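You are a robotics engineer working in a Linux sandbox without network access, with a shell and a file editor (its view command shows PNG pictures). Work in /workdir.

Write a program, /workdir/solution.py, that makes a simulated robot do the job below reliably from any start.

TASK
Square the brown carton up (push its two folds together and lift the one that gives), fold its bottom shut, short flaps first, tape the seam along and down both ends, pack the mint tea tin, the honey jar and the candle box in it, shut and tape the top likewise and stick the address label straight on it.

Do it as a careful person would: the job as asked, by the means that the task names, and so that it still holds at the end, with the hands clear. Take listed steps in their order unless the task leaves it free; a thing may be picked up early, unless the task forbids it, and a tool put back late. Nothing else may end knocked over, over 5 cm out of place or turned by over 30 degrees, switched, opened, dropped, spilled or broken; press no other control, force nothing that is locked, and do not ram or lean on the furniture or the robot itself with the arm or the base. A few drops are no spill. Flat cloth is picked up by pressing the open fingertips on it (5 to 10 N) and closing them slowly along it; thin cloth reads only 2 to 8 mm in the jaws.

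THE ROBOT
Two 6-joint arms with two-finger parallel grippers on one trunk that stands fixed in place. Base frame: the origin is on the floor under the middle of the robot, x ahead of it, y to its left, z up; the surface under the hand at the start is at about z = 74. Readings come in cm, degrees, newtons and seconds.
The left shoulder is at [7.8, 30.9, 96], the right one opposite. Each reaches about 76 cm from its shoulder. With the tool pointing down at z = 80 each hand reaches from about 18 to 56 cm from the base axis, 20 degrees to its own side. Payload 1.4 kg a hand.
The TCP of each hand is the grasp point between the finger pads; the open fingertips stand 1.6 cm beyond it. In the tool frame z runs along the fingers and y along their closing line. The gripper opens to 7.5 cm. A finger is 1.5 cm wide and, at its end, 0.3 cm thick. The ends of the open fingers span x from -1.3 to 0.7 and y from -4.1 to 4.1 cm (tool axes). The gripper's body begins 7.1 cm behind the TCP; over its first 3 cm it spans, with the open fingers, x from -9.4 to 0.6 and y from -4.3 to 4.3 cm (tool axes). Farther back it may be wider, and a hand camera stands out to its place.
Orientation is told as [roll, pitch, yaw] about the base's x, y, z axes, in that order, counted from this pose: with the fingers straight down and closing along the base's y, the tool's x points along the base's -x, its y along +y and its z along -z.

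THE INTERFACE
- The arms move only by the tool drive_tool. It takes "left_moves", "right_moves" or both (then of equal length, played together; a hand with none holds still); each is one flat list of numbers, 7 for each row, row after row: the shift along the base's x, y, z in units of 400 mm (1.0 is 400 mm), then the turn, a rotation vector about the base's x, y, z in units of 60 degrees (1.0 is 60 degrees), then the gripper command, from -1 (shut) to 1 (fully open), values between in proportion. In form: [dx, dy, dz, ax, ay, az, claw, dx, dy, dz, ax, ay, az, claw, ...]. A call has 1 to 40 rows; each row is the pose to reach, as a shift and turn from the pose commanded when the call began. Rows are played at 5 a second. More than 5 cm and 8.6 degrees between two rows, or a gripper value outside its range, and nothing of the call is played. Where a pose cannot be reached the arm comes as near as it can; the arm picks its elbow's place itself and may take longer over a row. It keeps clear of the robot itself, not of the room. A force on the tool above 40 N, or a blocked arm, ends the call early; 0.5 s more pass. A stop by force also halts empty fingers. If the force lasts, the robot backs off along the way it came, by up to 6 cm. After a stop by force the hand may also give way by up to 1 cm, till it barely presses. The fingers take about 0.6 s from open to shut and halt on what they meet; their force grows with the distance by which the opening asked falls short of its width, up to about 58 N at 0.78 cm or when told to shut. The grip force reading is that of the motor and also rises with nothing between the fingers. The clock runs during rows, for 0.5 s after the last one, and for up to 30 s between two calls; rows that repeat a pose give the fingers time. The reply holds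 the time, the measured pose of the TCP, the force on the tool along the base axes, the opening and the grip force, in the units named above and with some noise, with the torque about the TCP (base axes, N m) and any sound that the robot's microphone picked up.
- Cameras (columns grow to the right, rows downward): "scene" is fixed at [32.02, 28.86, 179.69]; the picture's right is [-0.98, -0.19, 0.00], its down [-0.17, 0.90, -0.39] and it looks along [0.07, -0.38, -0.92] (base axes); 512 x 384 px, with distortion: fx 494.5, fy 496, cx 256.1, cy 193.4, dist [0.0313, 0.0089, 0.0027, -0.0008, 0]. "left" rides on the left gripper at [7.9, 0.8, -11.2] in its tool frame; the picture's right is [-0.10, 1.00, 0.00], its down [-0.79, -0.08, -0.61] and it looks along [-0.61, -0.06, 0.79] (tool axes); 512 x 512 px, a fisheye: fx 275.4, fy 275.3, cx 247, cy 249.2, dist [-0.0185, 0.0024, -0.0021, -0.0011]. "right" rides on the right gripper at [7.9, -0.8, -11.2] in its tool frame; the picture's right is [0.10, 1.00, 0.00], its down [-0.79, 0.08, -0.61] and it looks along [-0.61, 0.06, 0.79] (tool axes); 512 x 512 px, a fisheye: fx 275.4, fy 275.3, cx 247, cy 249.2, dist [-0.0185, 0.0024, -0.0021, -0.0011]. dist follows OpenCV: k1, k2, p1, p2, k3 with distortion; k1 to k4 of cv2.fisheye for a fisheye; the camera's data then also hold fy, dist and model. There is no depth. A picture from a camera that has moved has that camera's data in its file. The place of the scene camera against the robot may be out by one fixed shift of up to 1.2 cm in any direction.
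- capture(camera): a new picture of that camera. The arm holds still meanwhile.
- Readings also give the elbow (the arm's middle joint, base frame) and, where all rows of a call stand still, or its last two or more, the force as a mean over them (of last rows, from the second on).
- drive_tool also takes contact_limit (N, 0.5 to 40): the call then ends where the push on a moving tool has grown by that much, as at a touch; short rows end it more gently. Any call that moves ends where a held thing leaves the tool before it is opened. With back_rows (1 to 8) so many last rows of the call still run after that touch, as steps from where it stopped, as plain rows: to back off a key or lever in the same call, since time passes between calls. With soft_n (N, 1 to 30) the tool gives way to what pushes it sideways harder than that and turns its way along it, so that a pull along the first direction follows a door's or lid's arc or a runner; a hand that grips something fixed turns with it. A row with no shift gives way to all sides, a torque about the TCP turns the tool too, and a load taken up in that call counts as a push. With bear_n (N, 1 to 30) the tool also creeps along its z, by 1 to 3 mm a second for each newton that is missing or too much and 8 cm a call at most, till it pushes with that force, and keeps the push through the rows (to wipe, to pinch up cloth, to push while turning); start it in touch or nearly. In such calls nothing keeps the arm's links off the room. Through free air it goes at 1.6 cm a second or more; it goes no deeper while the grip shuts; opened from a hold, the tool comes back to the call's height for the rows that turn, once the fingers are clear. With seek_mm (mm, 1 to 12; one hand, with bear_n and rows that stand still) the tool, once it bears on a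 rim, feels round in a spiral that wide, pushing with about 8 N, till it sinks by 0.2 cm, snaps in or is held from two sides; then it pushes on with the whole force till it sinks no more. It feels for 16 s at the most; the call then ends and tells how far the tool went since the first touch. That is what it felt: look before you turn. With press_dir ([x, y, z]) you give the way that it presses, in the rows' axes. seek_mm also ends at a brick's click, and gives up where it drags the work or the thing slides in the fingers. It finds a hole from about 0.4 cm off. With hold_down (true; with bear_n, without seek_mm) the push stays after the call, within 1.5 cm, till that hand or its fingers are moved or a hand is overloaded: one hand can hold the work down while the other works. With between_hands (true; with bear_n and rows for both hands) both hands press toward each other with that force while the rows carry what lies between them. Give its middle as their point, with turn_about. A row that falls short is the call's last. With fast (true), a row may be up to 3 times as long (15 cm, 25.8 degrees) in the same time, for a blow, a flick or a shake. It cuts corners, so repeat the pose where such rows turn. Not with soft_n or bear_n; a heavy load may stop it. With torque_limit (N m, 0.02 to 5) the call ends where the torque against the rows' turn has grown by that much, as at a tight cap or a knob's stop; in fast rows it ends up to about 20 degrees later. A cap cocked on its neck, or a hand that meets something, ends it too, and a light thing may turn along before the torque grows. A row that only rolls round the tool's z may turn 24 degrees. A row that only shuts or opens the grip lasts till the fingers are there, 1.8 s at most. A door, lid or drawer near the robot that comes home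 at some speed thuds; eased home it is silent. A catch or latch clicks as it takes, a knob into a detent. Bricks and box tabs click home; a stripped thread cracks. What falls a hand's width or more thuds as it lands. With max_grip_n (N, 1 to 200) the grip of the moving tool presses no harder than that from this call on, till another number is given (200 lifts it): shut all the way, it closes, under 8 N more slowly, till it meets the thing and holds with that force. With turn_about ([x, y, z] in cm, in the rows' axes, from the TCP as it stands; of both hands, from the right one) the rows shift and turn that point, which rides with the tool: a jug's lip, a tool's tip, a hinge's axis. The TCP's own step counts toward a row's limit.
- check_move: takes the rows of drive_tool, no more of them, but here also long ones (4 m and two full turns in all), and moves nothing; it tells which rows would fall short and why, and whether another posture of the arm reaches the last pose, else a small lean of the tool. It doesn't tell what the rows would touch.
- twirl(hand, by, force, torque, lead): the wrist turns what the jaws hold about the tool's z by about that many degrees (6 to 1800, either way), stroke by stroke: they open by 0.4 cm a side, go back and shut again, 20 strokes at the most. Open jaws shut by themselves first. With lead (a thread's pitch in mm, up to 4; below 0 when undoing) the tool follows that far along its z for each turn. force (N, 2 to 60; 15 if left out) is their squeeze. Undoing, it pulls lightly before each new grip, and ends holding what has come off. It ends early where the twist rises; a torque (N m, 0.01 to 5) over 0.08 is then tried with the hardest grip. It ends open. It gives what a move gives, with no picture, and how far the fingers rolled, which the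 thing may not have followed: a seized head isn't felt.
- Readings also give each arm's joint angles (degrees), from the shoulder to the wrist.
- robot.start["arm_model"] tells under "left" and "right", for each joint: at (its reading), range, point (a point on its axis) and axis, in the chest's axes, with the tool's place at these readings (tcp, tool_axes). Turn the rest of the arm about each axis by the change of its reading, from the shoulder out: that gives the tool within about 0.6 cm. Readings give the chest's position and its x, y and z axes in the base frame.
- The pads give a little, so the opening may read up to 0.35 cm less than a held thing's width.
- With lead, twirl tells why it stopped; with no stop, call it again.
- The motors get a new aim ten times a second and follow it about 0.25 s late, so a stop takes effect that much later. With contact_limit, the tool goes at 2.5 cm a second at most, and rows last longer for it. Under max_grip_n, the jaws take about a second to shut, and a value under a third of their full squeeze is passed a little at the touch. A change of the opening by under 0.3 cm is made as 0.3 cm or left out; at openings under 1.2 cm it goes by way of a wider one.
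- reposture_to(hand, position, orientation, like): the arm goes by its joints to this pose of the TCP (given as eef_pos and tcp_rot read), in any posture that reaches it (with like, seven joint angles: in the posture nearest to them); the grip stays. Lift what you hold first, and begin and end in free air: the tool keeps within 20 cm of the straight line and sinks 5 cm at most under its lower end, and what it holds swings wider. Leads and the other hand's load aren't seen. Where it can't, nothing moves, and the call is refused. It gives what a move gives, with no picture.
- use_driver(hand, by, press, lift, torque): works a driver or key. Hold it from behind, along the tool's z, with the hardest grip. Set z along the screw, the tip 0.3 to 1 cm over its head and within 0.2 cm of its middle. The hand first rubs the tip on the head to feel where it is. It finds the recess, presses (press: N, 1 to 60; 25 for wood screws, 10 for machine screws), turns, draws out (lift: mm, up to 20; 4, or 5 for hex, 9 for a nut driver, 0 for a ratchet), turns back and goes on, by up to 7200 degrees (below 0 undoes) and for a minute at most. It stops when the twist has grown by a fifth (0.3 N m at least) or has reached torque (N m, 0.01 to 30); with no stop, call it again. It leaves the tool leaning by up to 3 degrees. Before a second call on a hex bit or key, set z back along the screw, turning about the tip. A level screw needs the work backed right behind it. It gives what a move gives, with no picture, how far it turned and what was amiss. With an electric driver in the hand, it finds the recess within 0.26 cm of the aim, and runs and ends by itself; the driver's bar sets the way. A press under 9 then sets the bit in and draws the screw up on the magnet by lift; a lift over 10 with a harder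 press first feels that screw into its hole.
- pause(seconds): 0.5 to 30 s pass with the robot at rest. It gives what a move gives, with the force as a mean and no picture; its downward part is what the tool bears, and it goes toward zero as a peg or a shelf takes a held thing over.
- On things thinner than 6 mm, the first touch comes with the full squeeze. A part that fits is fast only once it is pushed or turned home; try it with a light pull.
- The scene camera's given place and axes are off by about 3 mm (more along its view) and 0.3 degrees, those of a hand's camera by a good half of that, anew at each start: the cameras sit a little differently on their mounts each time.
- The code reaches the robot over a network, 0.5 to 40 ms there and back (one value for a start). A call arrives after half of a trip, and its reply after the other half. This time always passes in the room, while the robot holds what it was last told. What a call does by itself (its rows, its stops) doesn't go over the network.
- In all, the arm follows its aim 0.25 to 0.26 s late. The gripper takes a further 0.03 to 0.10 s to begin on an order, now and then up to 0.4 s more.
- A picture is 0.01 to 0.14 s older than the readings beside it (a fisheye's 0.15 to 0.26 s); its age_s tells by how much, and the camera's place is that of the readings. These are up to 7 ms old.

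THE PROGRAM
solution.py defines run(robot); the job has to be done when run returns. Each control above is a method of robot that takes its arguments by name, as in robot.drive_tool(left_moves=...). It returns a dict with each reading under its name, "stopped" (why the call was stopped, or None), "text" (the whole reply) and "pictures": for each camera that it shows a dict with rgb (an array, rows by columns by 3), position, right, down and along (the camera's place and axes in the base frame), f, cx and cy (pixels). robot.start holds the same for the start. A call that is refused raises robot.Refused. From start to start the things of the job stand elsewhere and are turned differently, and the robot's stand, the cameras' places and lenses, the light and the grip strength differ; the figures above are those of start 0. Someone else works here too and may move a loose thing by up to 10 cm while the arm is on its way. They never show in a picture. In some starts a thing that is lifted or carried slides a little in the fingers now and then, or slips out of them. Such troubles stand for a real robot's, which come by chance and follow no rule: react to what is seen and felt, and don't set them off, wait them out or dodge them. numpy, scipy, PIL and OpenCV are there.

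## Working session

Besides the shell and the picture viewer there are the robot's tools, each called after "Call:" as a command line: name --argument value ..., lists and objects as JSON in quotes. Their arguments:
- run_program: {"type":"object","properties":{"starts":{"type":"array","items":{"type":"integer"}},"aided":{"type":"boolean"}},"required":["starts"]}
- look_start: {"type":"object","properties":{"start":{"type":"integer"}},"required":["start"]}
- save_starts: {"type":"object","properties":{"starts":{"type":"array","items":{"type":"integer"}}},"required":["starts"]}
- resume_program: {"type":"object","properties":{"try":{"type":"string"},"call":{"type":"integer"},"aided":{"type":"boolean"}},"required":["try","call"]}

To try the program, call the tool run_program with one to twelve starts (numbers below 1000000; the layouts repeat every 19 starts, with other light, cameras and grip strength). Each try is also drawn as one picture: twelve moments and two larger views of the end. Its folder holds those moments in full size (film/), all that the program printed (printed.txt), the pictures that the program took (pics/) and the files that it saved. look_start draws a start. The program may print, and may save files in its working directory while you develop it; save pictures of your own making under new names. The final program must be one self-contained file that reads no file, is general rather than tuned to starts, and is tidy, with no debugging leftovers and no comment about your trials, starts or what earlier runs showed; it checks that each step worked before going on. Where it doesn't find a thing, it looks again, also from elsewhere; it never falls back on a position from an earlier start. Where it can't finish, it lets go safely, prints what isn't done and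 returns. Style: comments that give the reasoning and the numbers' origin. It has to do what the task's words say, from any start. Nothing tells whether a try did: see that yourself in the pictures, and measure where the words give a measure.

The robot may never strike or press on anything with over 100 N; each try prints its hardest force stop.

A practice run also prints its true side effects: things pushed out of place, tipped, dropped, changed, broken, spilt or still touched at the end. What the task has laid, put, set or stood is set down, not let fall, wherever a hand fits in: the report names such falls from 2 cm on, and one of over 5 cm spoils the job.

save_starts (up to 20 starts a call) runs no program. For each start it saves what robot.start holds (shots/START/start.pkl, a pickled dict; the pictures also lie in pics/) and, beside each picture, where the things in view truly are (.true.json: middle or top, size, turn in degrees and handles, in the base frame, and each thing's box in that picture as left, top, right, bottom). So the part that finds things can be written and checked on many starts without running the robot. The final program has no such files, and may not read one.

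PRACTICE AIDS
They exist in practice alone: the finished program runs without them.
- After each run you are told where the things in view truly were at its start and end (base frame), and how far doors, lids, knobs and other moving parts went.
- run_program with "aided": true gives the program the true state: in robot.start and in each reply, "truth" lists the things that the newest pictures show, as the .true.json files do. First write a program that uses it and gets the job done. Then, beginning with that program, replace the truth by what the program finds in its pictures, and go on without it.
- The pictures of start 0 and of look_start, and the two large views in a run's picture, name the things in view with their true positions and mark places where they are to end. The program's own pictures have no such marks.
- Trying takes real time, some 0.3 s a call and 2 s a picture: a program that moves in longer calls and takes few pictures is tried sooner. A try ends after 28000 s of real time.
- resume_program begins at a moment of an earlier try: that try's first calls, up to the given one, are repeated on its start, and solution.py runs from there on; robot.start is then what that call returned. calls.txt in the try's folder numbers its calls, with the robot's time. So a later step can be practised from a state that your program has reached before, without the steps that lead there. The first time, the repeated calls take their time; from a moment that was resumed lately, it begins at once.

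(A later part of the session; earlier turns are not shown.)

```bash
cd /workdir && ls && wc -l p/*.py && cat p/n_run.py
```

```text
a.txt
b.txt
ba.py
ba2.py
ba3.py
ba4.py
ba5.py
build.py
cal
cal.py
data.py
dd.sh
dry.py
e.py
e1.py
e2.py
e3.py
e4.py
ed.py
fake.py
final_144.py
final_145.py
fitf.py
fitm.py
fl2.py
fl_data.py
fl_test.py
flaps.pkl
flcases.pkl
hd.py
i_square_clasp.bak
last.sh
lay.py
lg.sh
lint.py
lo.sh
lq.sh
lr.sh
mem.py
mont.py
mv.py
mv2.py
op.py
op2.py
over.py
p
p_bak102
p_bak_ctx10
p_bak_ctx11
p_bak_ctx12
p_bak_ctx13
p_bak_ctx7
p_bak_ctx8
p_bak_ctx9
ph.sh
pics
plot.py
q1.py
q10.py
q11.py
q12.py
q13.py
q14.py
q15.py
q16.py
q17.py
q18.py
q19.py
q2.py
q20.py
q21.py
q22.py
q23.py
q24.py
q25.py
q3.py
q4.py
q5.py
q6.py
q7.py
q8.py
q9.py
ql.py
ql2.py
ql3.py
runs
s1.py
sd.sh
seq.py
short.sh
shots
sight.pkl
sight102.pkl
sk.sh
sl.sh
sm.sh
sol.py
solution.py
src
st.py
start0
statics.py
t.py
t1.py
t10.py
t11.py
t12.py
t13.py
t14.py
t2.py
t3.py
t4.py
t5.py
t6.py
t7.py
t8.py
t9.py
v
x1.py
x2.py
xw.py
zoom.py
   226 p/a_base.py
   306 p/b_robot.py
   322 p/c_plan.py
    87 p/d_calib.py
   185 p/e_things.py
   172 p/f_see.py
   170 p/g_bench.py
   123 p/h_gun.py
   417 p/i_square.py
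   153 p/j_flaps.py
   262 p/k_tape.py
   192 p/l_pack.py
    91 p/m_label.py
   131 p/n_run.py
   110 p/z_dev.py
  2947 total
# ---------------------------------------------------------------- the job

def bottom_place(bench):
    # There has to be room for the carton to be sheared both ways, and behind it for a hand and for it to be tipped over.
    room = [grid([-15, 15], [-5, 5], [3, 20]), grid([-11, -4, 4, 11], [14], [0.1]), grid([-11, -4, 4, 11], [19], [13])]
    return work_place(bench, Carton(0, 0, 0), balls(np.vstack(room), 2))


def top_place(bench):
    room = rectangle(0, 0, 15, LENGTH + 8, WIDTH + 8, 4)[:, 0]
    return work_place(bench, Carton(0, 0, 0, under=90), balls(room, 4))


def leeway(bench):
    """How far the carton may stand from its place while its flaps are bent. After a failure, that may have been too far."""
    return 2.2 if bench.failures else 4


def square_up(bench):
    open_carton(bench)
    stand_up(bench, bottom_place(bench))
    set_square(bench)


def fold_short_bottom_flaps(bench):
    """They are bent far into the carton, so that they stay level and the long ones can pass over them."""
    bend_until(bench, SHORT, 156, lambda angles: angles >= 87)
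    return carry(bench, bottom_place(bench), [bench.left])


def fold_bottom(bench):
    if bench.carton.lying:
        square_up(bench)
    slide(bench, bottom_place(bench), leeway(bench))
    fold_shut(bench, fold_short_bottom_flaps)


def turn_over(bench):
    if not bench.carton.under:
        slide(bench, bottom_place(bench))
        tip_over(bench)
    stand_up(bench, packing_place(bench, bench.left))


def spread_flaps(bench):
    """Bends the flaps outward, to make room for the hand."""
    stand_up(bench, packing_place(bench, bench.left), leeway(bench) + 2)
    for names in LONG, SHORT:
        bend_until(bench, names, -58, lambda angles: angles < -18)


def fold_top(bench):
    carton = inspect(bench, (), *bench.rig.arms)
    nearest = min((packing_place(bench, arm) for arm in bench.rig.arms), key=lambda place: norm(place.at() - carton.at()))
    slide(bench, nearest, leeway(bench))
    # From here on the fingers bear on the flaps over the goods, and need not keep clear of those.
    bench.note(replace(bench.carton, contents=()))
    fold_shut(bench, fold_short_top_flaps)


def put_gun_back(bench):
    move_gun(bench, bench.homes[GUN.name])


STEPS = {'make room beside the carton': lambda bench: lay_gun_aside(bench, flat_place(bench)),
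         'open the carton': open_carton,
         'square it up': square_up,
         'fold its bottom': fold_bottom,
         'tape its bottom': lambda bench: tape_seam(bench, bottom_place(bench)),
         'turn it over': turn_over,
         'spread its top flaps': spread_flaps,
         **{f'pack the {good.name}': lambda bench, name=good.name: pack(bench, name) for good in GOODS},
         'fold the top': fold_top,
         'tape the top': lambda bench: tape_seam(bench, top_place(bench)),
         'lay the label on': lay_label,
         'press the label down': press_label}


def survey(robot):
    """Calibrates the arms and finds all things. If one is missing, it looks again from other sides."""
    rig = Rig(robot)
    cameras = calibration_views(rig)
    fit_rig(rig, cameras)
    for way in (Z, Z - 0.4 * X, Z + 0.4 * Y):
        bench = Bench(rig)
        try:
            cameras += bench.survey_pictures(way)
            bench.find_all(cameras)
            return bench
        except Trouble as trouble:
            print(f'An attempt to find all things failed: {trouble}.')
            last = trouble
    raise last


def attempt(bench, name, step):
    """Runs a step. Each step starts from what it sees, so after a failure it can be run again."""
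    for bench.failures in range(5):
        try:
            if bench.failures:
                withdraw(bench)
            if bench.doubts:
                bench.settle_doubt(skew=8)
            if bench.failures and not bench.carton.lying and not bench.carton.taped:
                inspect(bench, LONG + SHORT, *bench.rig.arms)
            return step(bench)
        except Trouble as trouble:
            print('  !! RETRY', trouble, [f.name for f in traceback.extract_tb(trouble.__traceback__)][1:])  # DEV
            print(f'An attempt to {name} failed: {trouble}.')
            last = trouble
    with suppress(Trouble):
        withdraw(bench)
    raise last


def run(robot):
    try:
        bench = survey(robot)
    except Trouble as trouble:
        print(f'Nothing is done: {trouble}.')
        return
    # The gun goes back even if the parcel could not be finished.
    for steps in STEPS, {'put the tape gun back': put_gun_back}:
        for number, (name, step) in enumerate(steps.items()):
            try:
                attempt(bench, name, step)
            except Trouble as trouble:
                print(f'Not done: {", ".join(list(steps)[number:])}. Reason: {trouble}.')
                break
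    with suppress(Trouble):
        withdraw(bench)
```

```bash
cd /workdir && cat p/i_square.py
```

```text
# ---------------------------------------------------------------- squaring the carton up

def part_way(carton, change, share):
    """The carton when this share of a change to its fields is made."""
    return replace(carton, **{name: getattr(carton, name) * (1 - share) + to * share for name, to in change.items()})


def flat_place(bench):
    """Where the flat carton leaves room for a leaning hand at each fold, and far enough out to be taken by a flap."""
    flat = bench.carton
    outline = rectangle(0, 0, 0, LENGTH + WIDTH, HEIGHT + 2 * FLAP, 4)[:, 0]
    hands = grid([-26.5, -23, 21], [-6, -2, 2, 6], [5])
    wish = (np.clip(flat.x, 39, 43), np.clip(flat.y, -26, -20), np.clip(flat.yaw, -90, -78))
    gun = bench.things.pop(GUN.name)
    place = bench.best_place(flat, wish, (2, 4, 6), np.vstack([balls(outline, 1.5), balls(hands, 3.5)]))
    bench.note(gun)
    return place


def fold_points(carton, skew):
    """Fingertip points: at the lower left crease, and beside the upper right one when the walls stand at this angle.

    The flat carton gives at 15 to 25 N if the right finger bears on the upper board of its fold. On the lower one it locks.
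    """
    R = rz(carton.yaw)
    crease = vec(carton.x, carton.y, TABLE) + R @ X * (LENGTH - WIDTH * cos(carton.skew)) / 2
    height = WIDTH * sin(skew) - np.interp(skew, (FLAT, 30), (0.4, 1.7))
    return crease + R @ vec(-LENGTH - 0.25, 0, 0.1), crease + R @ vec(0.45 + WIDTH * cos(skew), 0, height)


def open_carton(bench):
    """Slides the carton into the open between the fingers, pushes its folds together and lifts the right one."""
    enough = 45 - 3 * bench.failures
    # An open carton that has been dropped nearer to the robot leaves no room for a hand at its flap, and is slid out again.
    if not bench.carton.lying or bench.carton.skew > enough and bench.carton.x > 32.5:
        return
    rig, left, right = bench.rig, bench.left, bench.right
    place, force = flat_place(bench), min(29 + bench.failures, 31)
    # The stages, at keys 0 to 2: as it lies, at its new place, and open as far as the left finger lets it.
    start = bench.carton.skew if bench.carton.skew > 10 else FLAT
    skews = (start, start, 102)

    def state(key):
        return part_way(bench.carton, dict(x=place.x, y=place.y, yaw=place.yaw), min(key, 1))

    def rotations(most, *leans):
        """The fingers' flat side toward the fold, with a lean from leans[key] across it, and at most this one along it."""
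        def choose(key):
            along, out, flip = grid(np.linspace(-1, 1, 13) * (most if key == 1 else 30), leans[key], (0, 180)).T
            return rz(state(key).yaw) @ rx(along) @ ry(out) @ rz(90 + flip) @ DOWN
        return choose

    # The left finger leans out of the rising wall's way. The right one stands upright: its wedge then meets the upper board.
    choices = {left: rotations(10, (-4, -10, -16, -22, -28), (-30,), (-39,)), right: rotations(30, (-4, 1), (1,), (6,))}
    paths = {arm: lambda key, i=i: fold_points(state(key), np.interp(key, range(3), skews))[i] for i, arm in ((1, right), (0, left))}
    things = Space(BODY + boxes_of(bench.others('carton')), [TABLE_TOP])
    poses, level = {}, {left: 0, right: 0}

    def pose(arm, key, out=0.0, up=0.0, squeeze=0.0):
        p, R = poses[arm](key)
        inward = rz(state(key).yaw) @ X * arm.side
        # The left finger is kept on the table, or it rides up over the thin fold.
        bearing = inward * 2 - Z * (2 + squeeze / 10) if arm is left and up == 0 else NO_FORCE
        return p - inward * out + Z * (up + level[arm]), R, inward * squeeze + bearing

    def hover(_):
        poses.update(plan_tips(rig, paths, range(3), lambda arm, key: things, choices, stiff=6))
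        return {arm: pose(arm, 0, out=1, up=6)[:2] for arm in paths}

    def go(keys, squeezes, **options):
        rig.follow({arm: [pose(arm, key, squeeze=push) for key, push in np.broadcast(keys, squeezes)] for arm in paths}, **options)

    def swing(*angles):
        """The squeeze that holds the carton open falls as it opens, as in a toggle."""
        angles = np.concatenate([np.linspace(a, b, 2 + int(abs(b - a) / 3)) for a, b in zip(angles, angles[1:])])
        keys = np.interp(angles, skews[1:], (1, 2))
        go(keys, np.interp(angles, (10, 14, 22, 30, 45, 60, 72), (force, force - 3, 17, 11, 6, 3.5, 2)) if start == FLAT else 3)
        return slack()

    def slack():
        """How much closer the fingers have come than planned."""
        print('  slack', '%.1f' % ((left.lag - right.lag) @ rz(place.yaw) @ X))  # DEV
        return (left.lag - right.lag) @ rz(place.yaw) @ X

    bench.approach('carton', hover, gap=0)
    rig.follow({arm: [pose(arm, 0, out=1, up=1.5), pose(arm, 0, out=1, up=0.2), pose(arm, 0, out=1)] for arm in paths})
    if start == FLAT:
        # The fold is only 0.8 cm thick, so the right finger feels for the table. After a failure it stays lower.
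        rig.move(right, (*pose(right, 0, out=1, up=-0.5)[:2], -3 * Z), hold=3)
        level[right] = np.clip(right.lag[2], -0.7, 0.7) - 0.3 * (bench.failures % 2)
        print('  level %.1f' % right.lag[2])  # DEV
    for keys in ((0, 0, 0), np.linspace(0, 1, 9)):
        go(keys, 5 if start == FLAT else 2, step=0.6)
        if slack() > 3:
            raise Trouble("a finger slipped off the carton's fold")
    opened = replace(bench.note(place), skew=50).slid(WIDTH / 2 * (cos(50) - cos(start)))
    bench.doubts = [opened]
    if start == FLAT:
        # The right fold is raised a little, so that it is free to give while the squeeze grows.
        go(np.interp((FLAT, FLAT, 5, 7.5, 10), skews[1:], (1, 2)), (8, 11, 14, 14, 14))
        for push in np.linspace(17, force, 5):
            go(np.interp([10], skews[1:], (1, 2)), push, hold=2)
    # Where the carton has only tilted up, flat as it was, the fingers stay too far apart.
    if swing(max(start, 10), max(start, 45)) < -1.2:
        go(np.linspace(1.4, 1, 12), 6)
        rig.follow({arm: [pose(arm, 1, out=2, up=1)] for arm in paths})
        raise Trouble('the carton does not open')
    swing(45, skews[2])
    rig.robot.pause(seconds=8)
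    # The right finger may have slid over the upper fold, so it stays high until it is past it.
    high, last = np.interp((62, 44), skews[1:], (1, 2))
    go(np.linspace(2, high, 9), 0)
    rig.follow({left: [pose(left, last), pose(left, last, out=1.5, up=1.5)],
                right: [pose(right, high, out=5, up=0.5), pose(right, last, out=1.5)]})
    park(rig, left, bench.space('carton').plus(opened.boxes()))
    # Right before the shoulder its flap is hard to reach, so it is pushed into the room that the left hand has left.
    room = [box_distance(opened.slid(-far).edges()[0], things.things).min() for far in range(25)]
    far = next(far for far in range(25) if opened.slid(-far).y > -21 or room[far] < min(3.5, room[0] - 0.5) or far == 24)
    bench.doubts = [opened.slid(-far)]
    rig.move(right, pose(right, last, out=-far), pose(right, last, out=3 - far))
    if bench.settle_doubt(skew=14).skew < enough:
        raise Trouble('the carton does not stay open')


def pinch(carton, name, x, bend=0, back=0):
    """A pose with a flap between the jaws, or that far back from there, the hand bent against the flap by this angle.

    x: offset along the hinge, the hand's turn in the flap's plane, a half turn about the fingers, and the grip's depth.
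    """
    hinge, out, _ = carton.flap(name, getattr(carton, name))
    _, up, fold = carton.flap(name, getattr(carton, name) + bend)
    along = np.cross(fold, up)
    R = np.stack([along, fold, up], -1) @ ry(x[..., 1]) @ rz(180 * (x[..., 2] > 0)) @ DOWN
    return hinge + along * x[..., :1] + out * (FLAP - x[..., 3:4]) + unit(out + 2 * up) * back, R


def cramp(x):
    """The cost of a pinch in which the flap's edge comes near the gripper's body, 7.1 cm behind the pads, or the camera."""
    R = ry(x[:, 1]) @ rz(180 * (x[:, 2] > 0)) @ DOWN
    points = point_of(x[:, 0], 0, -x[:, 3]) + np.array([R @ vec(-9.4, 0, -7.1), R @ vec(-4.5, 0, -7.1), R @ vec(8.6, 0, -12.1)])
    room = box_distance(points, [box((0, 0, -FLAP), (LENGTH, LENGTH, 2 * FLAP))]).T - (0, 0, 2)
    return 30 * np.maximum(1.2 - room.min(1), 0) ** 2


def jam(x, failures):
    """The cost of a pinch in which a flap that cannot give way blocks the jaws' rack, 5.3 cm behind the pads."""
    return 30 * np.maximum(x[:, 3] + 0.6 + 0.3 * failures - 5.3 * cos(x[:, 1]), 0) ** 2


def take_flaps(rig, poses):
    """Shuts the jaws of each arm on a flap. poses(back): {arm: pose}."""
    rig.follow({arm: [poses(6)[arm], pose] for arm, pose in poses(0).items()})
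    if max(norm(arm.lag) for arm in poses(0)) > 1.8:
        raise Trouble("a finger met the edge of the carton's flap")
    for arm in poses(0):
        arm.grip = 0
    rig.follow({arm: [pose] for arm, pose in poses(0).items()}, hold=6, max_grip_n=30)
    if not all(0.15 < arm.gap < 1 for arm in poses(0)):
        raise Trouble("the fingers missed the carton's flap")


class FlapGrips:
    """Each hand holds one of two opposite flaps. Their moves are told as changes to the carton's fields."""

    def __init__(self, bench, names, farthest, last):
        """Takes the flaps. farthest: the largest change that the hands will have to make. last: where they will let go."""
        self.bench, self.rig, self.last, self.plans = bench, bench.rig, last, {}
        self.names = dict(zip(self.rig.arms, names if names == SHORT else names[::-1]))
        carton = bench.approach('carton', lambda carton: self.plan(carton, replace(carton, **farthest)), gap=4.5, skew=4)
        take_flaps(self.rig, lambda back: self.poses(carton, back))

    def pose(self, arm, carton, x, back):
        """x[4]: how far the hand leans outward at least, which keeps the two apart while the carton is still narrow."""
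        name = self.names[arm]
        return pinch(carton, name, x, np.clip(-x[..., 4] - getattr(carton, name), -20, 0), back)

    def poses(self, carton, back=0):
        return {arm: self.pose(arm, carton, x, back) for arm, x in self.plans.items()}

    def plan(self, carton, farthest):
        self.plans.clear()
        for arm in self.rig.arms * 2:
            other, reach = self.rig.other(arm), 7 if self.names[arm] in LONG else 4

            def cost(x):
                total = norm(x[:, [0, 1, 4]] / (3, 20, 8)) ** 2 + 3 * (3.5 - x[:, 3]) + cramp(x) + jam(x, self.bench.failures)
                for now, back in ((carton, 0), (carton, 6), (farthest, 0), (replace(carton, **self.last), 6)):
                    loose = [now.boxes()[4 + (SHORT + LONG).index(name)] for name in SHORT + LONG if name not in self.names.values()]
                    space = self.bench.space('carton').plus(work=loose)
                    if other in self.plans:
                        space = space.beside(other, other.solve(*self.pose(other, now, self.plans[other], back))[0], 4.5)
                    total = posture_cost(arm, *self.pose(arm, now, x, back), 4.5, space, total, 1.5, 200)
                return total

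            self.plans[arm], _ = search(cost, (-reach, -55, -1, 2.2, 0), (reach, 55, 1, 3.5, 20), 800, 3)
            cost(self.plans[arm][None]); print('  hand pair', arm.name, self.plans[arm], '%.0f' % _)  # DEV
        return self.poses(carton, 6)

    def go(self, change, **options):
        """The flaps swing round their hinges, so the way is taken in steps of a few degrees."""
        carton = self.bench.carton
        count = 1 + int(max(abs(to - getattr(carton, name)) for name, to in change.items()) / 6)
        way = [self.poses(part_way(carton, change, share)) for share in np.arange(1, count + 1) / count]
        self.rig.follow({arm: [poses[arm] for poses in way] for arm in self.plans}, **options)
        self.bench.note(replace(carton, **change))

    def let_go(self):
        """Waits until the creases have set, and eases the flaps back to where they will stay."""
        self.rig.robot.pause(seconds=7)
        for arm in self.rig.arms:
            arm.trim = np.zeros(6)
        self.go(self.last)
        for arm in self.rig.arms:
            arm.grip = 3.5
        self.go(self.last, hold=3)
        self.rig.follow({arm: [pose] for arm, pose in self.poses(self.bench.carton, 6).items()}, step=1.5)


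def shear(bench, held):
    """Each hand takes a long flap of the standing carton, and they move past each other till the walls meet at this angle.

    The flaps are bent outward meanwhile, which clears the way for the short ones.
    """
    grips = FlapGrips(bench, LONG, dict(skew=held, near=-55, far=-55), dict(skew=90, near=-20, far=-20))
    bench.doubts = [replace(bench.carton, skew=skew, near=-20, far=-20) for skew in np.linspace(90, bench.carton.skew, 3)]
    grips.go(dict(near=-20, far=-20))
    grips.go(dict(skew=held), hold=6, steer=bench.rig.arms)
    grips.go(dict(near=-55, far=-55), hold=3)
    grips.go(dict(near=-5, far=-5))
    grips.let_go()
    return bench.settle_doubt(skew=14)


def set_square(bench):
    """Card springs back by a third, so the creases have to be held at about 140 degrees to stay square."""
    held = 142
    for _ in range(4):
        if abs(bench.carton.skew - 90) < 4:
            return
        before = bench.carton.skew
        skew = shear(bench, held if before < 90 else 65).skew
        held = min(held + (90 - skew) / 0.62, 155)
    raise Trouble('the carton does not stay square')


# ---------------------------------------------------------------- moving it and turning it over

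def stands_at(carton, place, slack=2.5):
    """slack: in cm, and in two degrees."""
    return not carton.lying and max(norm((carton.x - place.x, carton.y - place.y)), abs(carton.yaw - place.yaw) / 2) < slack


def slide(bench, place, slack=2.5):
    """Slides the standing carton to this place. Fingertips slip on its walls, so two opposite corners sit in the open jaws."""
    rig, aim, gap, plans = bench.rig, dict(x=place.x, y=place.y, yaw=place.yaw), 4.5, {}
    # Squeezed across its corners, a carton with no tape on it would go out of square.
    squeeze = 6 if bench.carton.under else 1

    def corner(arm, carton):
        middle, half, _ = carton.wall(arm.name)
        return middle + half * arm.side + 2 * Z

    def straddle(arm, carton, x, off=0):
        """x: the hand's turn from the line that halves the corner, its roll, its lean and a half turn about the fingers."""
        halving = carton.R @ rz(45 - 90 * arm.side)
        # A right angle lies on the half circle over the two fingertips. Board and fingers take up 0.8 cm.
        middle = rz(-x[..., 0])[..., 0] * gap / 2 * cos(x[..., 1:2]) - X * (0.8 + off)
        R = rz(x[..., 0]) @ rx(x[..., 1]) @ ry(-x[..., 2]) @ rz(180 * (x[..., 3] > 0)) @ DOWN
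        return tip_at(corner(arm, carton) + middle @ halving.T, halving @ R)

    def hover(carton):
        def cost(arm, x):
            total = norm(x[:, :2] / (12, 25)) ** 2
            for now in carton, replace(carton, **aim):
                for off in 0, 3.5:
                    total = posture_cost(arm, *straddle(arm, now, x, off), gap, bench.space('carton').plus(work=now.boxes()), total, 1.5)
            return total

        plans.update(best_hand([arm], cost, (-22, -35, 15, -1), (22, 35, 85, 1), "take the carton's corner") for arm in rig.arms)
        return {arm: straddle(arm, carton, x, 3.5) for arm, x in plans.items()}

    def go(carton, holds):
        """The table's friction holds the soft arms back. In line with the two, only the lag that they share is due to it."""
        along = unit(corner(rig.right, carton) - corner(rig.left, carton))
        rig.follow({arm: [(*straddle(arm, carton, x), (along * arm.side * squeeze + making_up[arm]) * hold) for hold in holds]
                    for arm, x in plans.items()}, step=0.7)
        across, shared = np.cross(Z, along), (rig.left.lag + rig.right.lag) @ along / 2
        for arm in rig.arms:
            making_up[arm] = making_up[arm] - along * shared - across * (arm.lag @ across)
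            if norm(arm.lag) > 4:
                raise Trouble("a hand slipped off the carton's corner")

    for tries_left in (2, 1, 0):
        if stands_at(bench.carton, place, slack if tries_left else slack + 1.2):
            return
        if not tries_left:
            raise Trouble('the carton has not come to its place')
        start, making_up = bench.approach('carton', hover, gap), dict.fromkeys(rig.arms, NO_FORCE)
        end = replace(start, **aim)
        for arm in rig.arms:
            rig.settle(arm)
        go(start, np.linspace(0, 1, 6))
        for share in *np.linspace(0, 1, 3 + int(max(norm(corner(arm, end) - corner(arm, start)) for arm in rig.arms) / 2))[1:], 1, 1:
            # With both fingers on the carton the robot may take it for held, and then for lost.
            with suppress(Lost):
                go(bench.note(part_way(start, aim, share)), [1])
        with suppress(Lost):
            go(end, np.linspace(1, 0, 6))
        for arm in rig.arms:
            arm.grip = gap + 1
        rig.follow({arm: [straddle(arm, end, x), straddle(arm, end, x, 3.5)] for arm, x in plans.items()})
        bench.look(end, *rig.arms, aim=True)
        print('  SLIDE err', fmt([getattr(bench.carton, k) - to for k, to in aim.items()]), *[x.round() for x in plans.values()], flaps_text())  # DEV


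def carry(bench, place, arms):
    """Takes the carton by its far long flap, the upper one as it lies, and stands it at this place with that end up.

    The hand keeps its hold; returns a function that lets go.
    """
    rig, plan = bench.rig, []

    def state(carton, x, share):
        """x[4] and x[5]: the flap's bend as the carton lies and as it stands, which spares the wrist its extremes."""
        bent = replace(carton, far=-x[..., 4]) if carton.lying else carton
        return part_way(bent, dict(x=place.x, y=place.y, yaw=place.yaw, lying=0, far=x[..., 5] if carton.lying else carton.far), share)

    def pose(carton, x, share, back=0):
        if share:
            return pinch(state(carton, x, share), 'far', x, 0, back)
        return pinch(carton, 'far', x, state(carton, x, 0).far - carton.far, back)

    def hover(carton):
        def cost(arm, x):
            space = bench.space('carton').beside(rig.other(arm))
            # Held beside its centre of mass, the carton would turn in the jaws.
            total = norm((x[:, [0, 1, 4, 5]] - (WIDTH / 2 * cos(carton.skew), 0, 0, 0)) / (2, 25, 14, 6)) ** 2
            total += 2 * (3.5 - x[:, 3]) + cramp(x) + jam(x, bench.failures) * (bench.failures > 1 or not carton.lying)
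            for share, up, back in (0, 0, 0), (0, 0, 6), (1, 0, 0), (1, 0, 6), (0.25, 4, 0), (0.5, 4, 0), (0.75, 4, 0), (1, 4, 0):
                p, R = pose(carton, x, share, back)
                work = () if up else state(carton, x[0], share).boxes()[:7]
                total = posture_cost(arm, p + up * carton.lying * Z, R, 4, space.plus(work=work), total, 1.5)
            return total

        plan[:] = arm, x = best_hand(arms, cost, (-6, -50, -1, 2.4, 5, 0), (7, 50, 1, 3.5, 48, 15), 'take the carton by its flap')
        return {arm: pose(carton, x, 0, 6)}

    def let_go():
        rig.jaws(arm, 3)
        rig.move(arm, pose(carton, x, 1, 6), step=1.5)

    for arm in rig.arms:
        park(rig, arm, bench.space())
    carton = bench.approach('carton', hover, gap=6)
    arm, x = plan
    take_flaps(rig, lambda back: {arm: pose(carton, x, 0, back)})
    bench.doubts = [carton] if carton.lying else []
    bench.note(replace(state(carton, x, 1), far=0 if carton.lying else carton.far))
    way = [pose(carton, x, share) for share in np.linspace(0.01, 1, 10)]
    rig.move(arm, *[(p + Z * min(4, 2 + i) * carton.lying, R) for i, (p, R) in enumerate(way)], step=1.5)
    rig.settle(arm)
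    # Jaws that shut at an angle to the flap hold it about a centimetre nearer to its edge.
    rig.move(arm, raised(way[-1], 1.2 * carton.lying), step=0.6, hold=2)
    return let_go


def stand_up(bench, place, slack=2.5):
    if not stands_at(bench.carton, place, slack):
        carry(bench, place, bench.rig.arms)()
        if bench.look(bench.carton, *bench.rig.arms, aim=True, skew=8).lying:
            raise Trouble('the carton does not stand')


def tip_over(bench):
    """Tips the carton off its open flaps and onto its far wall, by pressing on its taped bottom near that edge.

    At 30 degrees or a little more the flaps slip back on the table, so it lies down almost in place.
    """
    rig, arm, plan = bench.rig, bench.right, []

    def press(carton, x, angle, slip=0):
        """x: the hand's outward lean at the start and 11 cm farther out, its lean along the edge and a half turn.

        slip: how far the flaps have come back. The hand's narrow side faces the rising bottom.
        """
        lever = rx(-angle) @ vec(0, -2, HEIGHT + FLAP + 0.1)
        lean = x[..., 0] + (x[..., 1] - x[..., 0]) * (lever[1] + 2 - slip) / 11
        R = carton.R @ rx(lean) @ rz(180 * (x[..., 3] > 0)) @ ry(x[..., 2]) @ DOWN
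        return *tip_at(carton.at(*lever + (0, WIDTH / 2 + 0.2 - slip, -HEIGHT / 2 - FLAP)), R), -5 * carton.R @ unit(lever)

    def hover(carton):
        def cost(_, x):
            space, total = bench.space('carton').beside(bench.left), norm(x[:, :3] / (15, 8, 15)) ** 2
            for angle, slip, up in (42, 0, 0), (0, 0, 0), (0, 0, 3), (52, 8, 0), (52, 8, 6):
                pose = raised(press(carton, x, angle, slip), up)
                total = posture_cost(arm, *pose, 0, space.plus(work=() if angle else carton.boxes()), total, 1.5, keep=100)
            return total

        plan[:] = best_hand([arm], cost, (-10, -10, -30, -1), (30, 45, 10, 1), 'tip the carton over')[1:]
        return {arm: raised(press(carton, *plan, 0), 3)}

    park(rig, bench.left, bench.space())
    carton = bench.approach('carton', hover, gap=0)
    rig.move(arm, raised(press(carton, *plan, 0), 2))
    rig.settle(arm)
    # Once it lies, the open end counts as the upper one.
    bench.doubts = [Carton(*carton.at(0, 8, 0)[:2], carton.yaw, under=90, lying=1)]
    rig.move(arm, press(carton, *plan, 0)[:2], *[press(carton, *plan, angle) for angle in (0, 0, 0, *range(18))])
    borne = arm.lag[2]
    for angle in range(18, 43 + 3 * bench.failures, 3):
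        rig.move(arm, press(carton, *plan, angle))
        print('  tip', angle, fmt(arm.lag @ carton.R))  # DEV
        if arm.lag[2] < borne - 1.5:
            break
    rig.move(arm, press(carton, *plan, 52, 8)[:2], raised(press(carton, *plan, 52, 8), 6), step=0.6)
    if not bench.settle_doubt(skew=6).lying:
        raise Trouble('the carton does not tip over')
```

```bash
cd /workdir && cat p/j_flaps.py p/g_bench.py
```

```text
# ---------------------------------------------------------------- the flaps

# The force near a flap's edge after 0, 15, 30 and 45 degrees of bend. A long crease that is new is stiff until it breaks.
SHORT_CREASE, LONG_CREASE, NEW_CREASE = (0, 3.5, 3.5, 3.5), (0, 1.7, 3.3, 5), (0, 5.5, 3.5, 3.5)
HOLD = 12              # pressed down this hard, the carton stays put under those forces: the table's friction is 0.4
FIRM_HOLD = 16         # on a flap that slopes, the fingertip needs more so as not to slide


def rest_angle(held):
    """Where a flap comes to rest after it has been held at this angle for some seconds, as measured."""
    return 0.62 * held - 3.5 * np.sign(held)


def push_flaps(bench, jobs, holding=None, avoid=None):
    """Pushes flaps round their hinges with the fingertips, which stay there. Returns their ways back.

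    jobs: {arm: (flap, angle, offset along its hinge)}. holding: the force with which the other hand presses the carton down,
    or 0 if it grips it. avoid: {arm: more boxes to keep clear of at the end}.
    """
    rig, carton = bench.rig, bench.carton
    way = {arm: np.sign(to - getattr(carton, name)) for arm, (name, to, _) in jobs.items()}
    spans = {arm: abs(to - getattr(carton, name)) + 18 for arm, (name, to, _) in jobs.items()}
    span, pressing = max(spans.values()), [arm for arm, (_, to, _) in jobs.items() if abs(to - 90) < 20]

    def angle(arm, share):
        """Both fingers go round at the same rate, so that their forces on the carton cancel."""
        return jobs[arm][1] - way[arm] * max(spans[arm] - span * share, 0)

    def moved(arm, share):
        return max(0, (angle(arm, share) - getattr(carton, jobs[arm][0])) * way[arm])

    def state(share):
        return replace(carton, **{name: getattr(carton, name) + moved(arm, share) * way[arm] for arm, (name, _, _) in jobs.items()})

    def point(arm, share):
        name, _, offset = jobs[arm]
        hinge, out, fold = carton.flap(name, angle(arm, share))
        # A flap that leans toward the finger is met by its edge. Outward, the finger leaps ahead when the crease breaks.
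        radius = FLAP - np.interp(angle(arm, share) * way[arm], (-55, -20, 5, 40), (0.4, 1.7, 1.7, 1.7 if way[arm] > 0 else 2.7))
        return hinge + out * radius - fold * 0.4 * way[arm] + unit(carton.wall(name)[1]) * offset

    def force(arm, share):
        name = jobs[arm][0]
        crease = SHORT_CREASE if name in SHORT else NEW_CREASE if carton.under and abs(getattr(carton, name)) < 6 else LONG_CREASE
        push = carton.flap(name, angle(arm, share))[2] * way[arm] * np.interp(moved(arm, share), (0, 15, 30, 45), crease)
        # A hand that has laid its flap level holds the carton down while the other goes on.
        return push - Z * np.interp(span * share - spans[arm], (0, 15), (0, 8)) * (arm in pressing)

    def space_at(arm, share):
        return bench.space('carton').plus(work=state(share).boxes() + [PLATFORM_BERTH, *(avoid or {}).get(arm, [])] * (share == 1))

    keys = np.linspace(0, 1, 2 + int(span / 40)).tolist()
    poses = plan_tips(rig, {arm: lambda share, arm=arm: point(arm, share) for arm in jobs}, keys, space_at, pressing=pressing)
    starts = {arm: backed(poses[arm](0), 2.5) for arm in jobs}
    bring(rig, {arm: start if arm.solve(*start)[1] > 1 else poses[arm](0) for arm, start in starts.items()}, bench.space(), 0)
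    for arm in jobs:
        rig.settle(arm)
    # A finger that falls behind slides toward the hinge and shoves the carton away, so they go in short steps.
    shares = np.linspace(0, 1, int(span / 2.2))
    paths = {arm: [(*poses[arm](share), force(arm, share)) for share in shares] for arm in jobs}
    if holding is not None:
        paths[rig.other(arm)] = [(*rig.other(arm).goal, -force(arm, share) * (1, 1, 0) - holding * Z) for share in shares]
    rig.follow(paths, steer=list(jobs if holding else paths))
    bench.note(state(1))
    ways_back = {}
    for arm, (name, to, _) in jobs.items():
        free = np.interp(rest_angle(to) * way[arm] - 15, (angle(arm, 0) * way[arm], to * way[arm]), (0, 1))
        ways_back[arm] = [poses[arm](share) for share in np.linspace(1, free, 8)]
    return ways_back


def let_flaps_go(bench, ways_back, names):
    """Waits until the creases have set, and takes the fingers back as the flaps spring after them."""
    bench.rig.robot.pause(seconds=8)
    for arm in ways_back:
        arm.trim = np.zeros(6)
    bench.rig.follow(ways_back)
    bench.note(replace(bench.carton, **{name: rest_angle(getattr(bench.carton, name)) for name in names}))
    for arm in ways_back:
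        back_off(bench.rig, arm, bench.space(), 3)


def inspect(bench, names, *arms):
    """Looks at the carton and measures the angles of these flaps."""
    carton = bench.look(bench.carton, *arms, aim=True, skew=3)
    for name in names:
        angle, score = flap_angle(bench.views, carton, name, -75, 125)
        print(f'  FLAPS {name} {angle:.0f} ({score:.2f}) | true', flaps_text())  # DEV
        if score > 0.22 and (name in LONG or min(carton.near, carton.far) < 25):
            carton = replace(carton, **{name: angle})
    return bench.note(carton)


def bend_until(bench, names, angle, done):
    """Bends opposite flaps until done(angles) says that they stand right. Both at once, so that the light carton stays put."""
    arms = bench.rig.arms if names == SHORT else bench.rig.arms[::-1]
    for tries_left in (3, 2, 1, 0):
        if done(vec(*[getattr(bench.carton, name) for name in names])).all():
            return
        if not tries_left:
            raise Trouble(f'the {" and ".join(names)} flaps do not stay as they are bent')
        let_flaps_go(bench, push_flaps(bench, {arm: (name, angle, 0) for arm, name in zip(arms, names)}), names)
        inspect(bench, names, *arms)


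def fold_short_top_flaps(bench):
    """The goods keep the left flap from being bent far enough to stay, so the left hand holds it. Returns a function that lets go."""
    rig, left, right = bench.rig, bench.left, bench.right
    covering = [replace(bench.carton, near=angle).boxes()[6] for angle in (50, 70, 90)]
    back = push_flaps(bench, {left: ('left', 100, 4.5), right: ('right', 156, 2)}, avoid={left: covering})
    rig.move(left, (*left.goal, -FIRM_HOLD * Z))
    let_flaps_go(bench, {right: back[right]}, ['right'])
    if inspect(bench, ['right'], right).right < 87:
        let_flaps_go(bench, push_flaps(bench, {right: ('right', 162, 2)}, FIRM_HOLD), ['right'])
        if inspect(bench, ['right'], right).right < 85:
            raise Trouble('the right flap does not stay down')

    def let_go():
        left.trim = np.zeros(6)
        rig.move(left, backed(left.goal, 5))
        bench.note(replace(bench.carton, left=90))

    return let_go


def fold_shut(bench, fold_short_flaps):
    """Folds all four flaps. The long ones spring back halfway, and are pressed down as they are taped.

    fold_short_flaps(bench) leaves the left hand holding the carton, and returns a function that lets go.
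    """
    rig, carton = bench.rig, bench.carton
    if min(carton.near, carton.far) > 35:
        return
    # Each is pushed close to the hand that holds the carton, or it swings round that hand.
    offset = -0.5 if carton.under else 2
    first, second = jobs = [(bench.right, ('near', 89, offset)), (bench.left, ('far', 89, offset - 4))]
    let_go = holding = None
    if max(carton.near, carton.far) < 25:
        if min(carton.left, carton.right) < 87:
            bend_until(bench, LONG, -35, lambda angles: angles < -3)
        let_go, holding = fold_short_flaps(bench), FIRM_HOLD if carton.under else 0
    elif carton.far > carton.near:
        second, first = jobs
    # The hand that has shut one long flap holds the carton down by it while the other is shut.
    back = push_flaps(bench, dict([first]), holding)
    rig.move(first[0], (*first[0].goal, -HOLD * Z))
    if let_go:
        let_go()
    back.update(push_flaps(bench, dict([second]), HOLD))
    let_flaps_go(bench, back, LONG)
    carton = inspect(bench, LONG, *rig.arms)
    if min(carton.near, carton.far) <= 35:
        raise Trouble('the long flaps do not stay as they are bent')
# ---------------------------------------------------------------- the bench: what is known about the table

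class Bench:
    """The robot with what it has seen of the table."""

    def __init__(self, rig):
        self.rig, self.left, self.right = rig, rig.left, rig.right
        self.things = {}         # by name, all that stands on the table
        self.homes = {}          # the same as it was first seen
        self.gun_place = None    # where the tape gun lies between its uses
        self.doubts = []         # how else the carton may stand, while a step is under way
        self.failures = 0        # of the step that is under way
        self.views = []          # the latest look
        self.bare = None         # for each square cm, the distance to the table's edge or to something unknown

    @property
    def carton(self):
        return self.things['carton']

    def note(self, thing):
        self.things[thing.name] = thing
        return thing

    def others(self, *names):
        return [thing for thing in self.things.values() if thing.name not in names]

    def space(self, *without):
        return Space(BODY + [TABLE_TOP] + boxes_of(self.others(*without)))

    def bare_at(self, points):
        x, y = np.clip(np.round(points[..., :2] - (10, -90)).astype(int), 0, (69, 139)).T
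        return self.bare[x, y].T

    def view(self, arm, target, space, way=None, distance=36.0):
        """A hand camera's picture of the target, if possible from this direction."""
        rig = self.rig
        space = space.beside(rig.other(arm))
        blockers = link_boxes(-arm.side, rig.other(arm).q, 0) + BODY

        def poses(x):
            sight = rz(x[:, 0]) @ ry(90 + x[:, 1])
            # The fingers cover the picture's lower half; what lies 12 degrees off the tool's axis is in the clear.
            R = sight @ rz(x[:, 2]) @ ry(12)
            eye = target - sight[..., 2] * x[:, 3:]
            return eye - R @ (EYE * (1, arm.side, 1)), R, eye

        def cost(x):
            p, R, eye = poses(x)
            q = arm.solve(p, R)[0]
            wish = ((x[:, 3] - distance) / 6) ** 2 + (norm(q - arm.aim) / 120) ** 2
            wish += 12 * (1 - unit(eye - target) @ (Z if way is None else unit(way)))
            line = target + np.linspace(0.2, 1, 6)[:, None, None] * (eye - target)
            return posture_cost(arm, p, R, arm.grip, space, wish + 5 * (box_distance(line, blockers).min(0) < 4), room=4, keep=120)

        x, least = search(cost, (-180, 25, -180, 0.7 * distance), (180, 90, 180, 1.4 * distance), 2500, 3)
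        if least > 200:
            raise Trouble(f'the {arm.name} camera cannot be brought to bear')
        p, R, _ = poses(x[None])
        travel(rig, arm, (p[0], R[0]), space, hold=3)
        return rig.capture(arm.name)

    def look(self, model, *arms, aim=False, least=0.25, **more):
        """Finds a thing that should be where the model has it, but may have been moved by a hand's breadth.

        The first pictures are taken from where the arms stand, unless aim is set. more: other fields to fit.
        """
        doubts, others = [guess for guess in self.doubts if guess.name == model.name], self.others(model.name)
        for way, turn in ((Z + 0.5 * Y, 30), (Z - 0.5 * X, 60), (Z + 0.5 * X, 90)):
            space = self.space(model.name).plus(boxes_of([model, *doubts]))
            cameras = [self.view(arm, model.at(), space, way * (1, arm.side, 1)) if aim else self.rig.capture(arm.name) for arm in arms]
            self.views = [View(camera, self.rig) for camera in cameras + [self.rig.capture('scene')]]
            found, score = locate(self.views, model, 0, 8, others, **more)
            fits = [locate(self.views, model, 12, turn, others, **more)]
            fits += [locate(self.views, guess, 12, turn, others, skew=min(guess.skew / 4, 12)) for guess in doubts]
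            moved, better = max(fits, key=lambda fit: fit[1])
            if better > score + 0.05:
                found, score = moved, better
            report(self, model, found, score, fits)  # DEV
            if score > least:
                self.doubts = [] if doubts else self.doubts
                return self.note(found)
            aim = True
        raise Trouble(f'the {model.name} is not to be seen')

    def settle_doubt(self, **more):
        """Looks whether the carton has come to stand as was hoped, or in one of the other ways."""
        hoped, *self.doubts = *self.doubts, self.carton
        self.note(hoped)
        return self.look(hoped, *self.rig.arms, aim=True, **more)

    def approach(self, name, poses, gap, **more):
        """Brings the hands to poses(thing), {arm: pose}, and sees from there where the thing is now."""
        for _ in range(4):
            thing = self.things[name]
            planned = poses(thing)
            bring(self.rig, planned, self.space(), gap, hold=3)
            seen = self.look(thing, *planned, **more)
            there = all(norm(arm.goal[0] - pose[0]) < 0.1 for arm, pose in planned.items())
            if there and norm(seen.at() - thing.at()) < 1.5 and abs(seen.yaw - thing.yaw) < 9:
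                return seen
        raise Trouble(f'the {name} does not stay where it is')

    def best_place(self, thing, wish, give, room, extra=lambda places: 0):
        """The thing at the place (x, y, yaw) that comes nearest to the wish and leaves it room.

        give: by how much each may miss the wish at a cost of 1. room: balls, in the thing's frame and with their height
        above the table, that have to be free; those on the table also have to lie on its bare top.
        """
        boxes = BODY + boxes_of(self.others(thing.name))

        def cost(places):
            points = point_of(*places.T[:2], TABLE)[:, None] + room[:, :3] @ rz(-places[:, 2])
            lack = np.maximum(room[:, 3] - box_distance(points, boxes), 0).max(1)
            off = np.maximum(1 - self.bare_at(points[:, room[:, 2] == 0]) / 2, 0).mean(1)
            return norm((places - wish) / give) ** 2 + 9 * lack ** 2 + 40 * off + extra(places)

        (x, y, yaw), _ = search(cost, vec(*wish) - 4 * vec(*give), vec(*wish) + 4 * vec(*give), 1500, 4)
        print('  place', thing.name, fmt((x, y, yaw)), 'cost %.1f' % _)  # DEV
        return replace(thing, x=x, y=y, yaw=yaw)

    def survey_pictures(self, way):
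        """Pictures of each arm's side of the table, from this direction."""
        cameras = []
        for arm, targets in ((self.left, ((36, 16), (42, -8))), (self.right, ((40, -26), (38, -54)))):
            cameras += [self.view(arm, vec(*target, TABLE + 3), UNSEEN, way, 42) for target in targets]
            park(self.rig, arm, UNSEEN)
        return cameras

    def find_all(self, cameras):
        """Finds everything, in the parts of the table that the arms can work in. The last four cameras look from above."""
        rig, views = self.rig, [View(camera, self.rig) for camera in cameras]

        def find(model, where, far, turn, least=0.3, **more):
            guess = replace(model, **dict(zip(('x', 'y', 'yaw'), where)))
            region = guess.at() + grid([-1, 0, 1], [-1, 0, 1], [0]) * far * 0.7
            # Each part of the region is searched in the views that show it best.
            sights = np.array([view.camera.p - region for view in views])
            quality = [view.sees(region, []) for view in views] * unit(sights)[..., 2] / norm(sights)
            best = [views[i] for i in np.unique(np.argsort(-quality, 0)[:2])]
            found = locate(best, guess, far, turn, self.others(model.name), **more)[0]
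            found, score = locate(views, found, 0, min(turn, 10), self.others(model.name), **more)
            if score < least:
                raise Trouble(f'the {model.name} is not to be seen')
            return self.note(found)

        # Matching pictures with one another leaves the height of the whole open by a centimetre or two; the label settles it.
        label = find(LABEL, (50, 14, 0), 24, 50, z=2)
        drop = Z * (label.z - TABLE)
        rig.scene_shift, rig.left.shift, rig.right.shift = rig.scene_shift - drop, rig.left.shift - drop, rig.right.shift - drop
        for camera in cameras:
            camera.place(rig)
        self.note(replace(label, z=TABLE))
        find(LEAFLET, (60, -17, 0), 20, 20)
        find(GUN, (40, -54, 0), 22, 50)
        find(Carton(0, 0, 0, FLAT, lying=1), (38, -24, -95), 20, 40, least=0.2)
        candles, tin = find(CANDLES, (36, 16, 0), 26, 90), find(TIN, (36, 16, 0), 26, 45)
        middle, row = (candles.at() + tin.at()) / 2, candles.at() - tin.at()
        jar = find(JAR, (*middle[:2], 0), 12, 0, least=0.25)
        # The tray's rim hardly shows against the table, but the goods stand in a row along its middle.
        find(TRAY, (jar.x, jar.y, math.degrees(math.atan2(row[1], row[0]))), 0, 5, least=0)
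        self.map_table(views)
        self.homes = dict(self.things)

    def map_table(self, views):
        """Bare table is what looks like wood from some side, or lies under a known thing."""
        cells = grid(range(10, 80), range(-90, 50), [TABLE]).reshape(70, 140, 3)
        wood = np.sort([view.tint_match(cells, 0)[0] for view in views], 0)[-2] > 0.55
        known = box_distance(cells + Z, boxes_of(self.others('carton'))) < 2.5
        bare = cv2.morphologyEx(np.uint8((wood | known) & (cells[..., 0] > 16)), cv2.MORPH_CLOSE, np.ones((3, 3)))
        self.bare = cv2.distanceTransform(np.pad(bare, 1), cv2.DIST_L2, 3)[1:-1, 1:-1]
```

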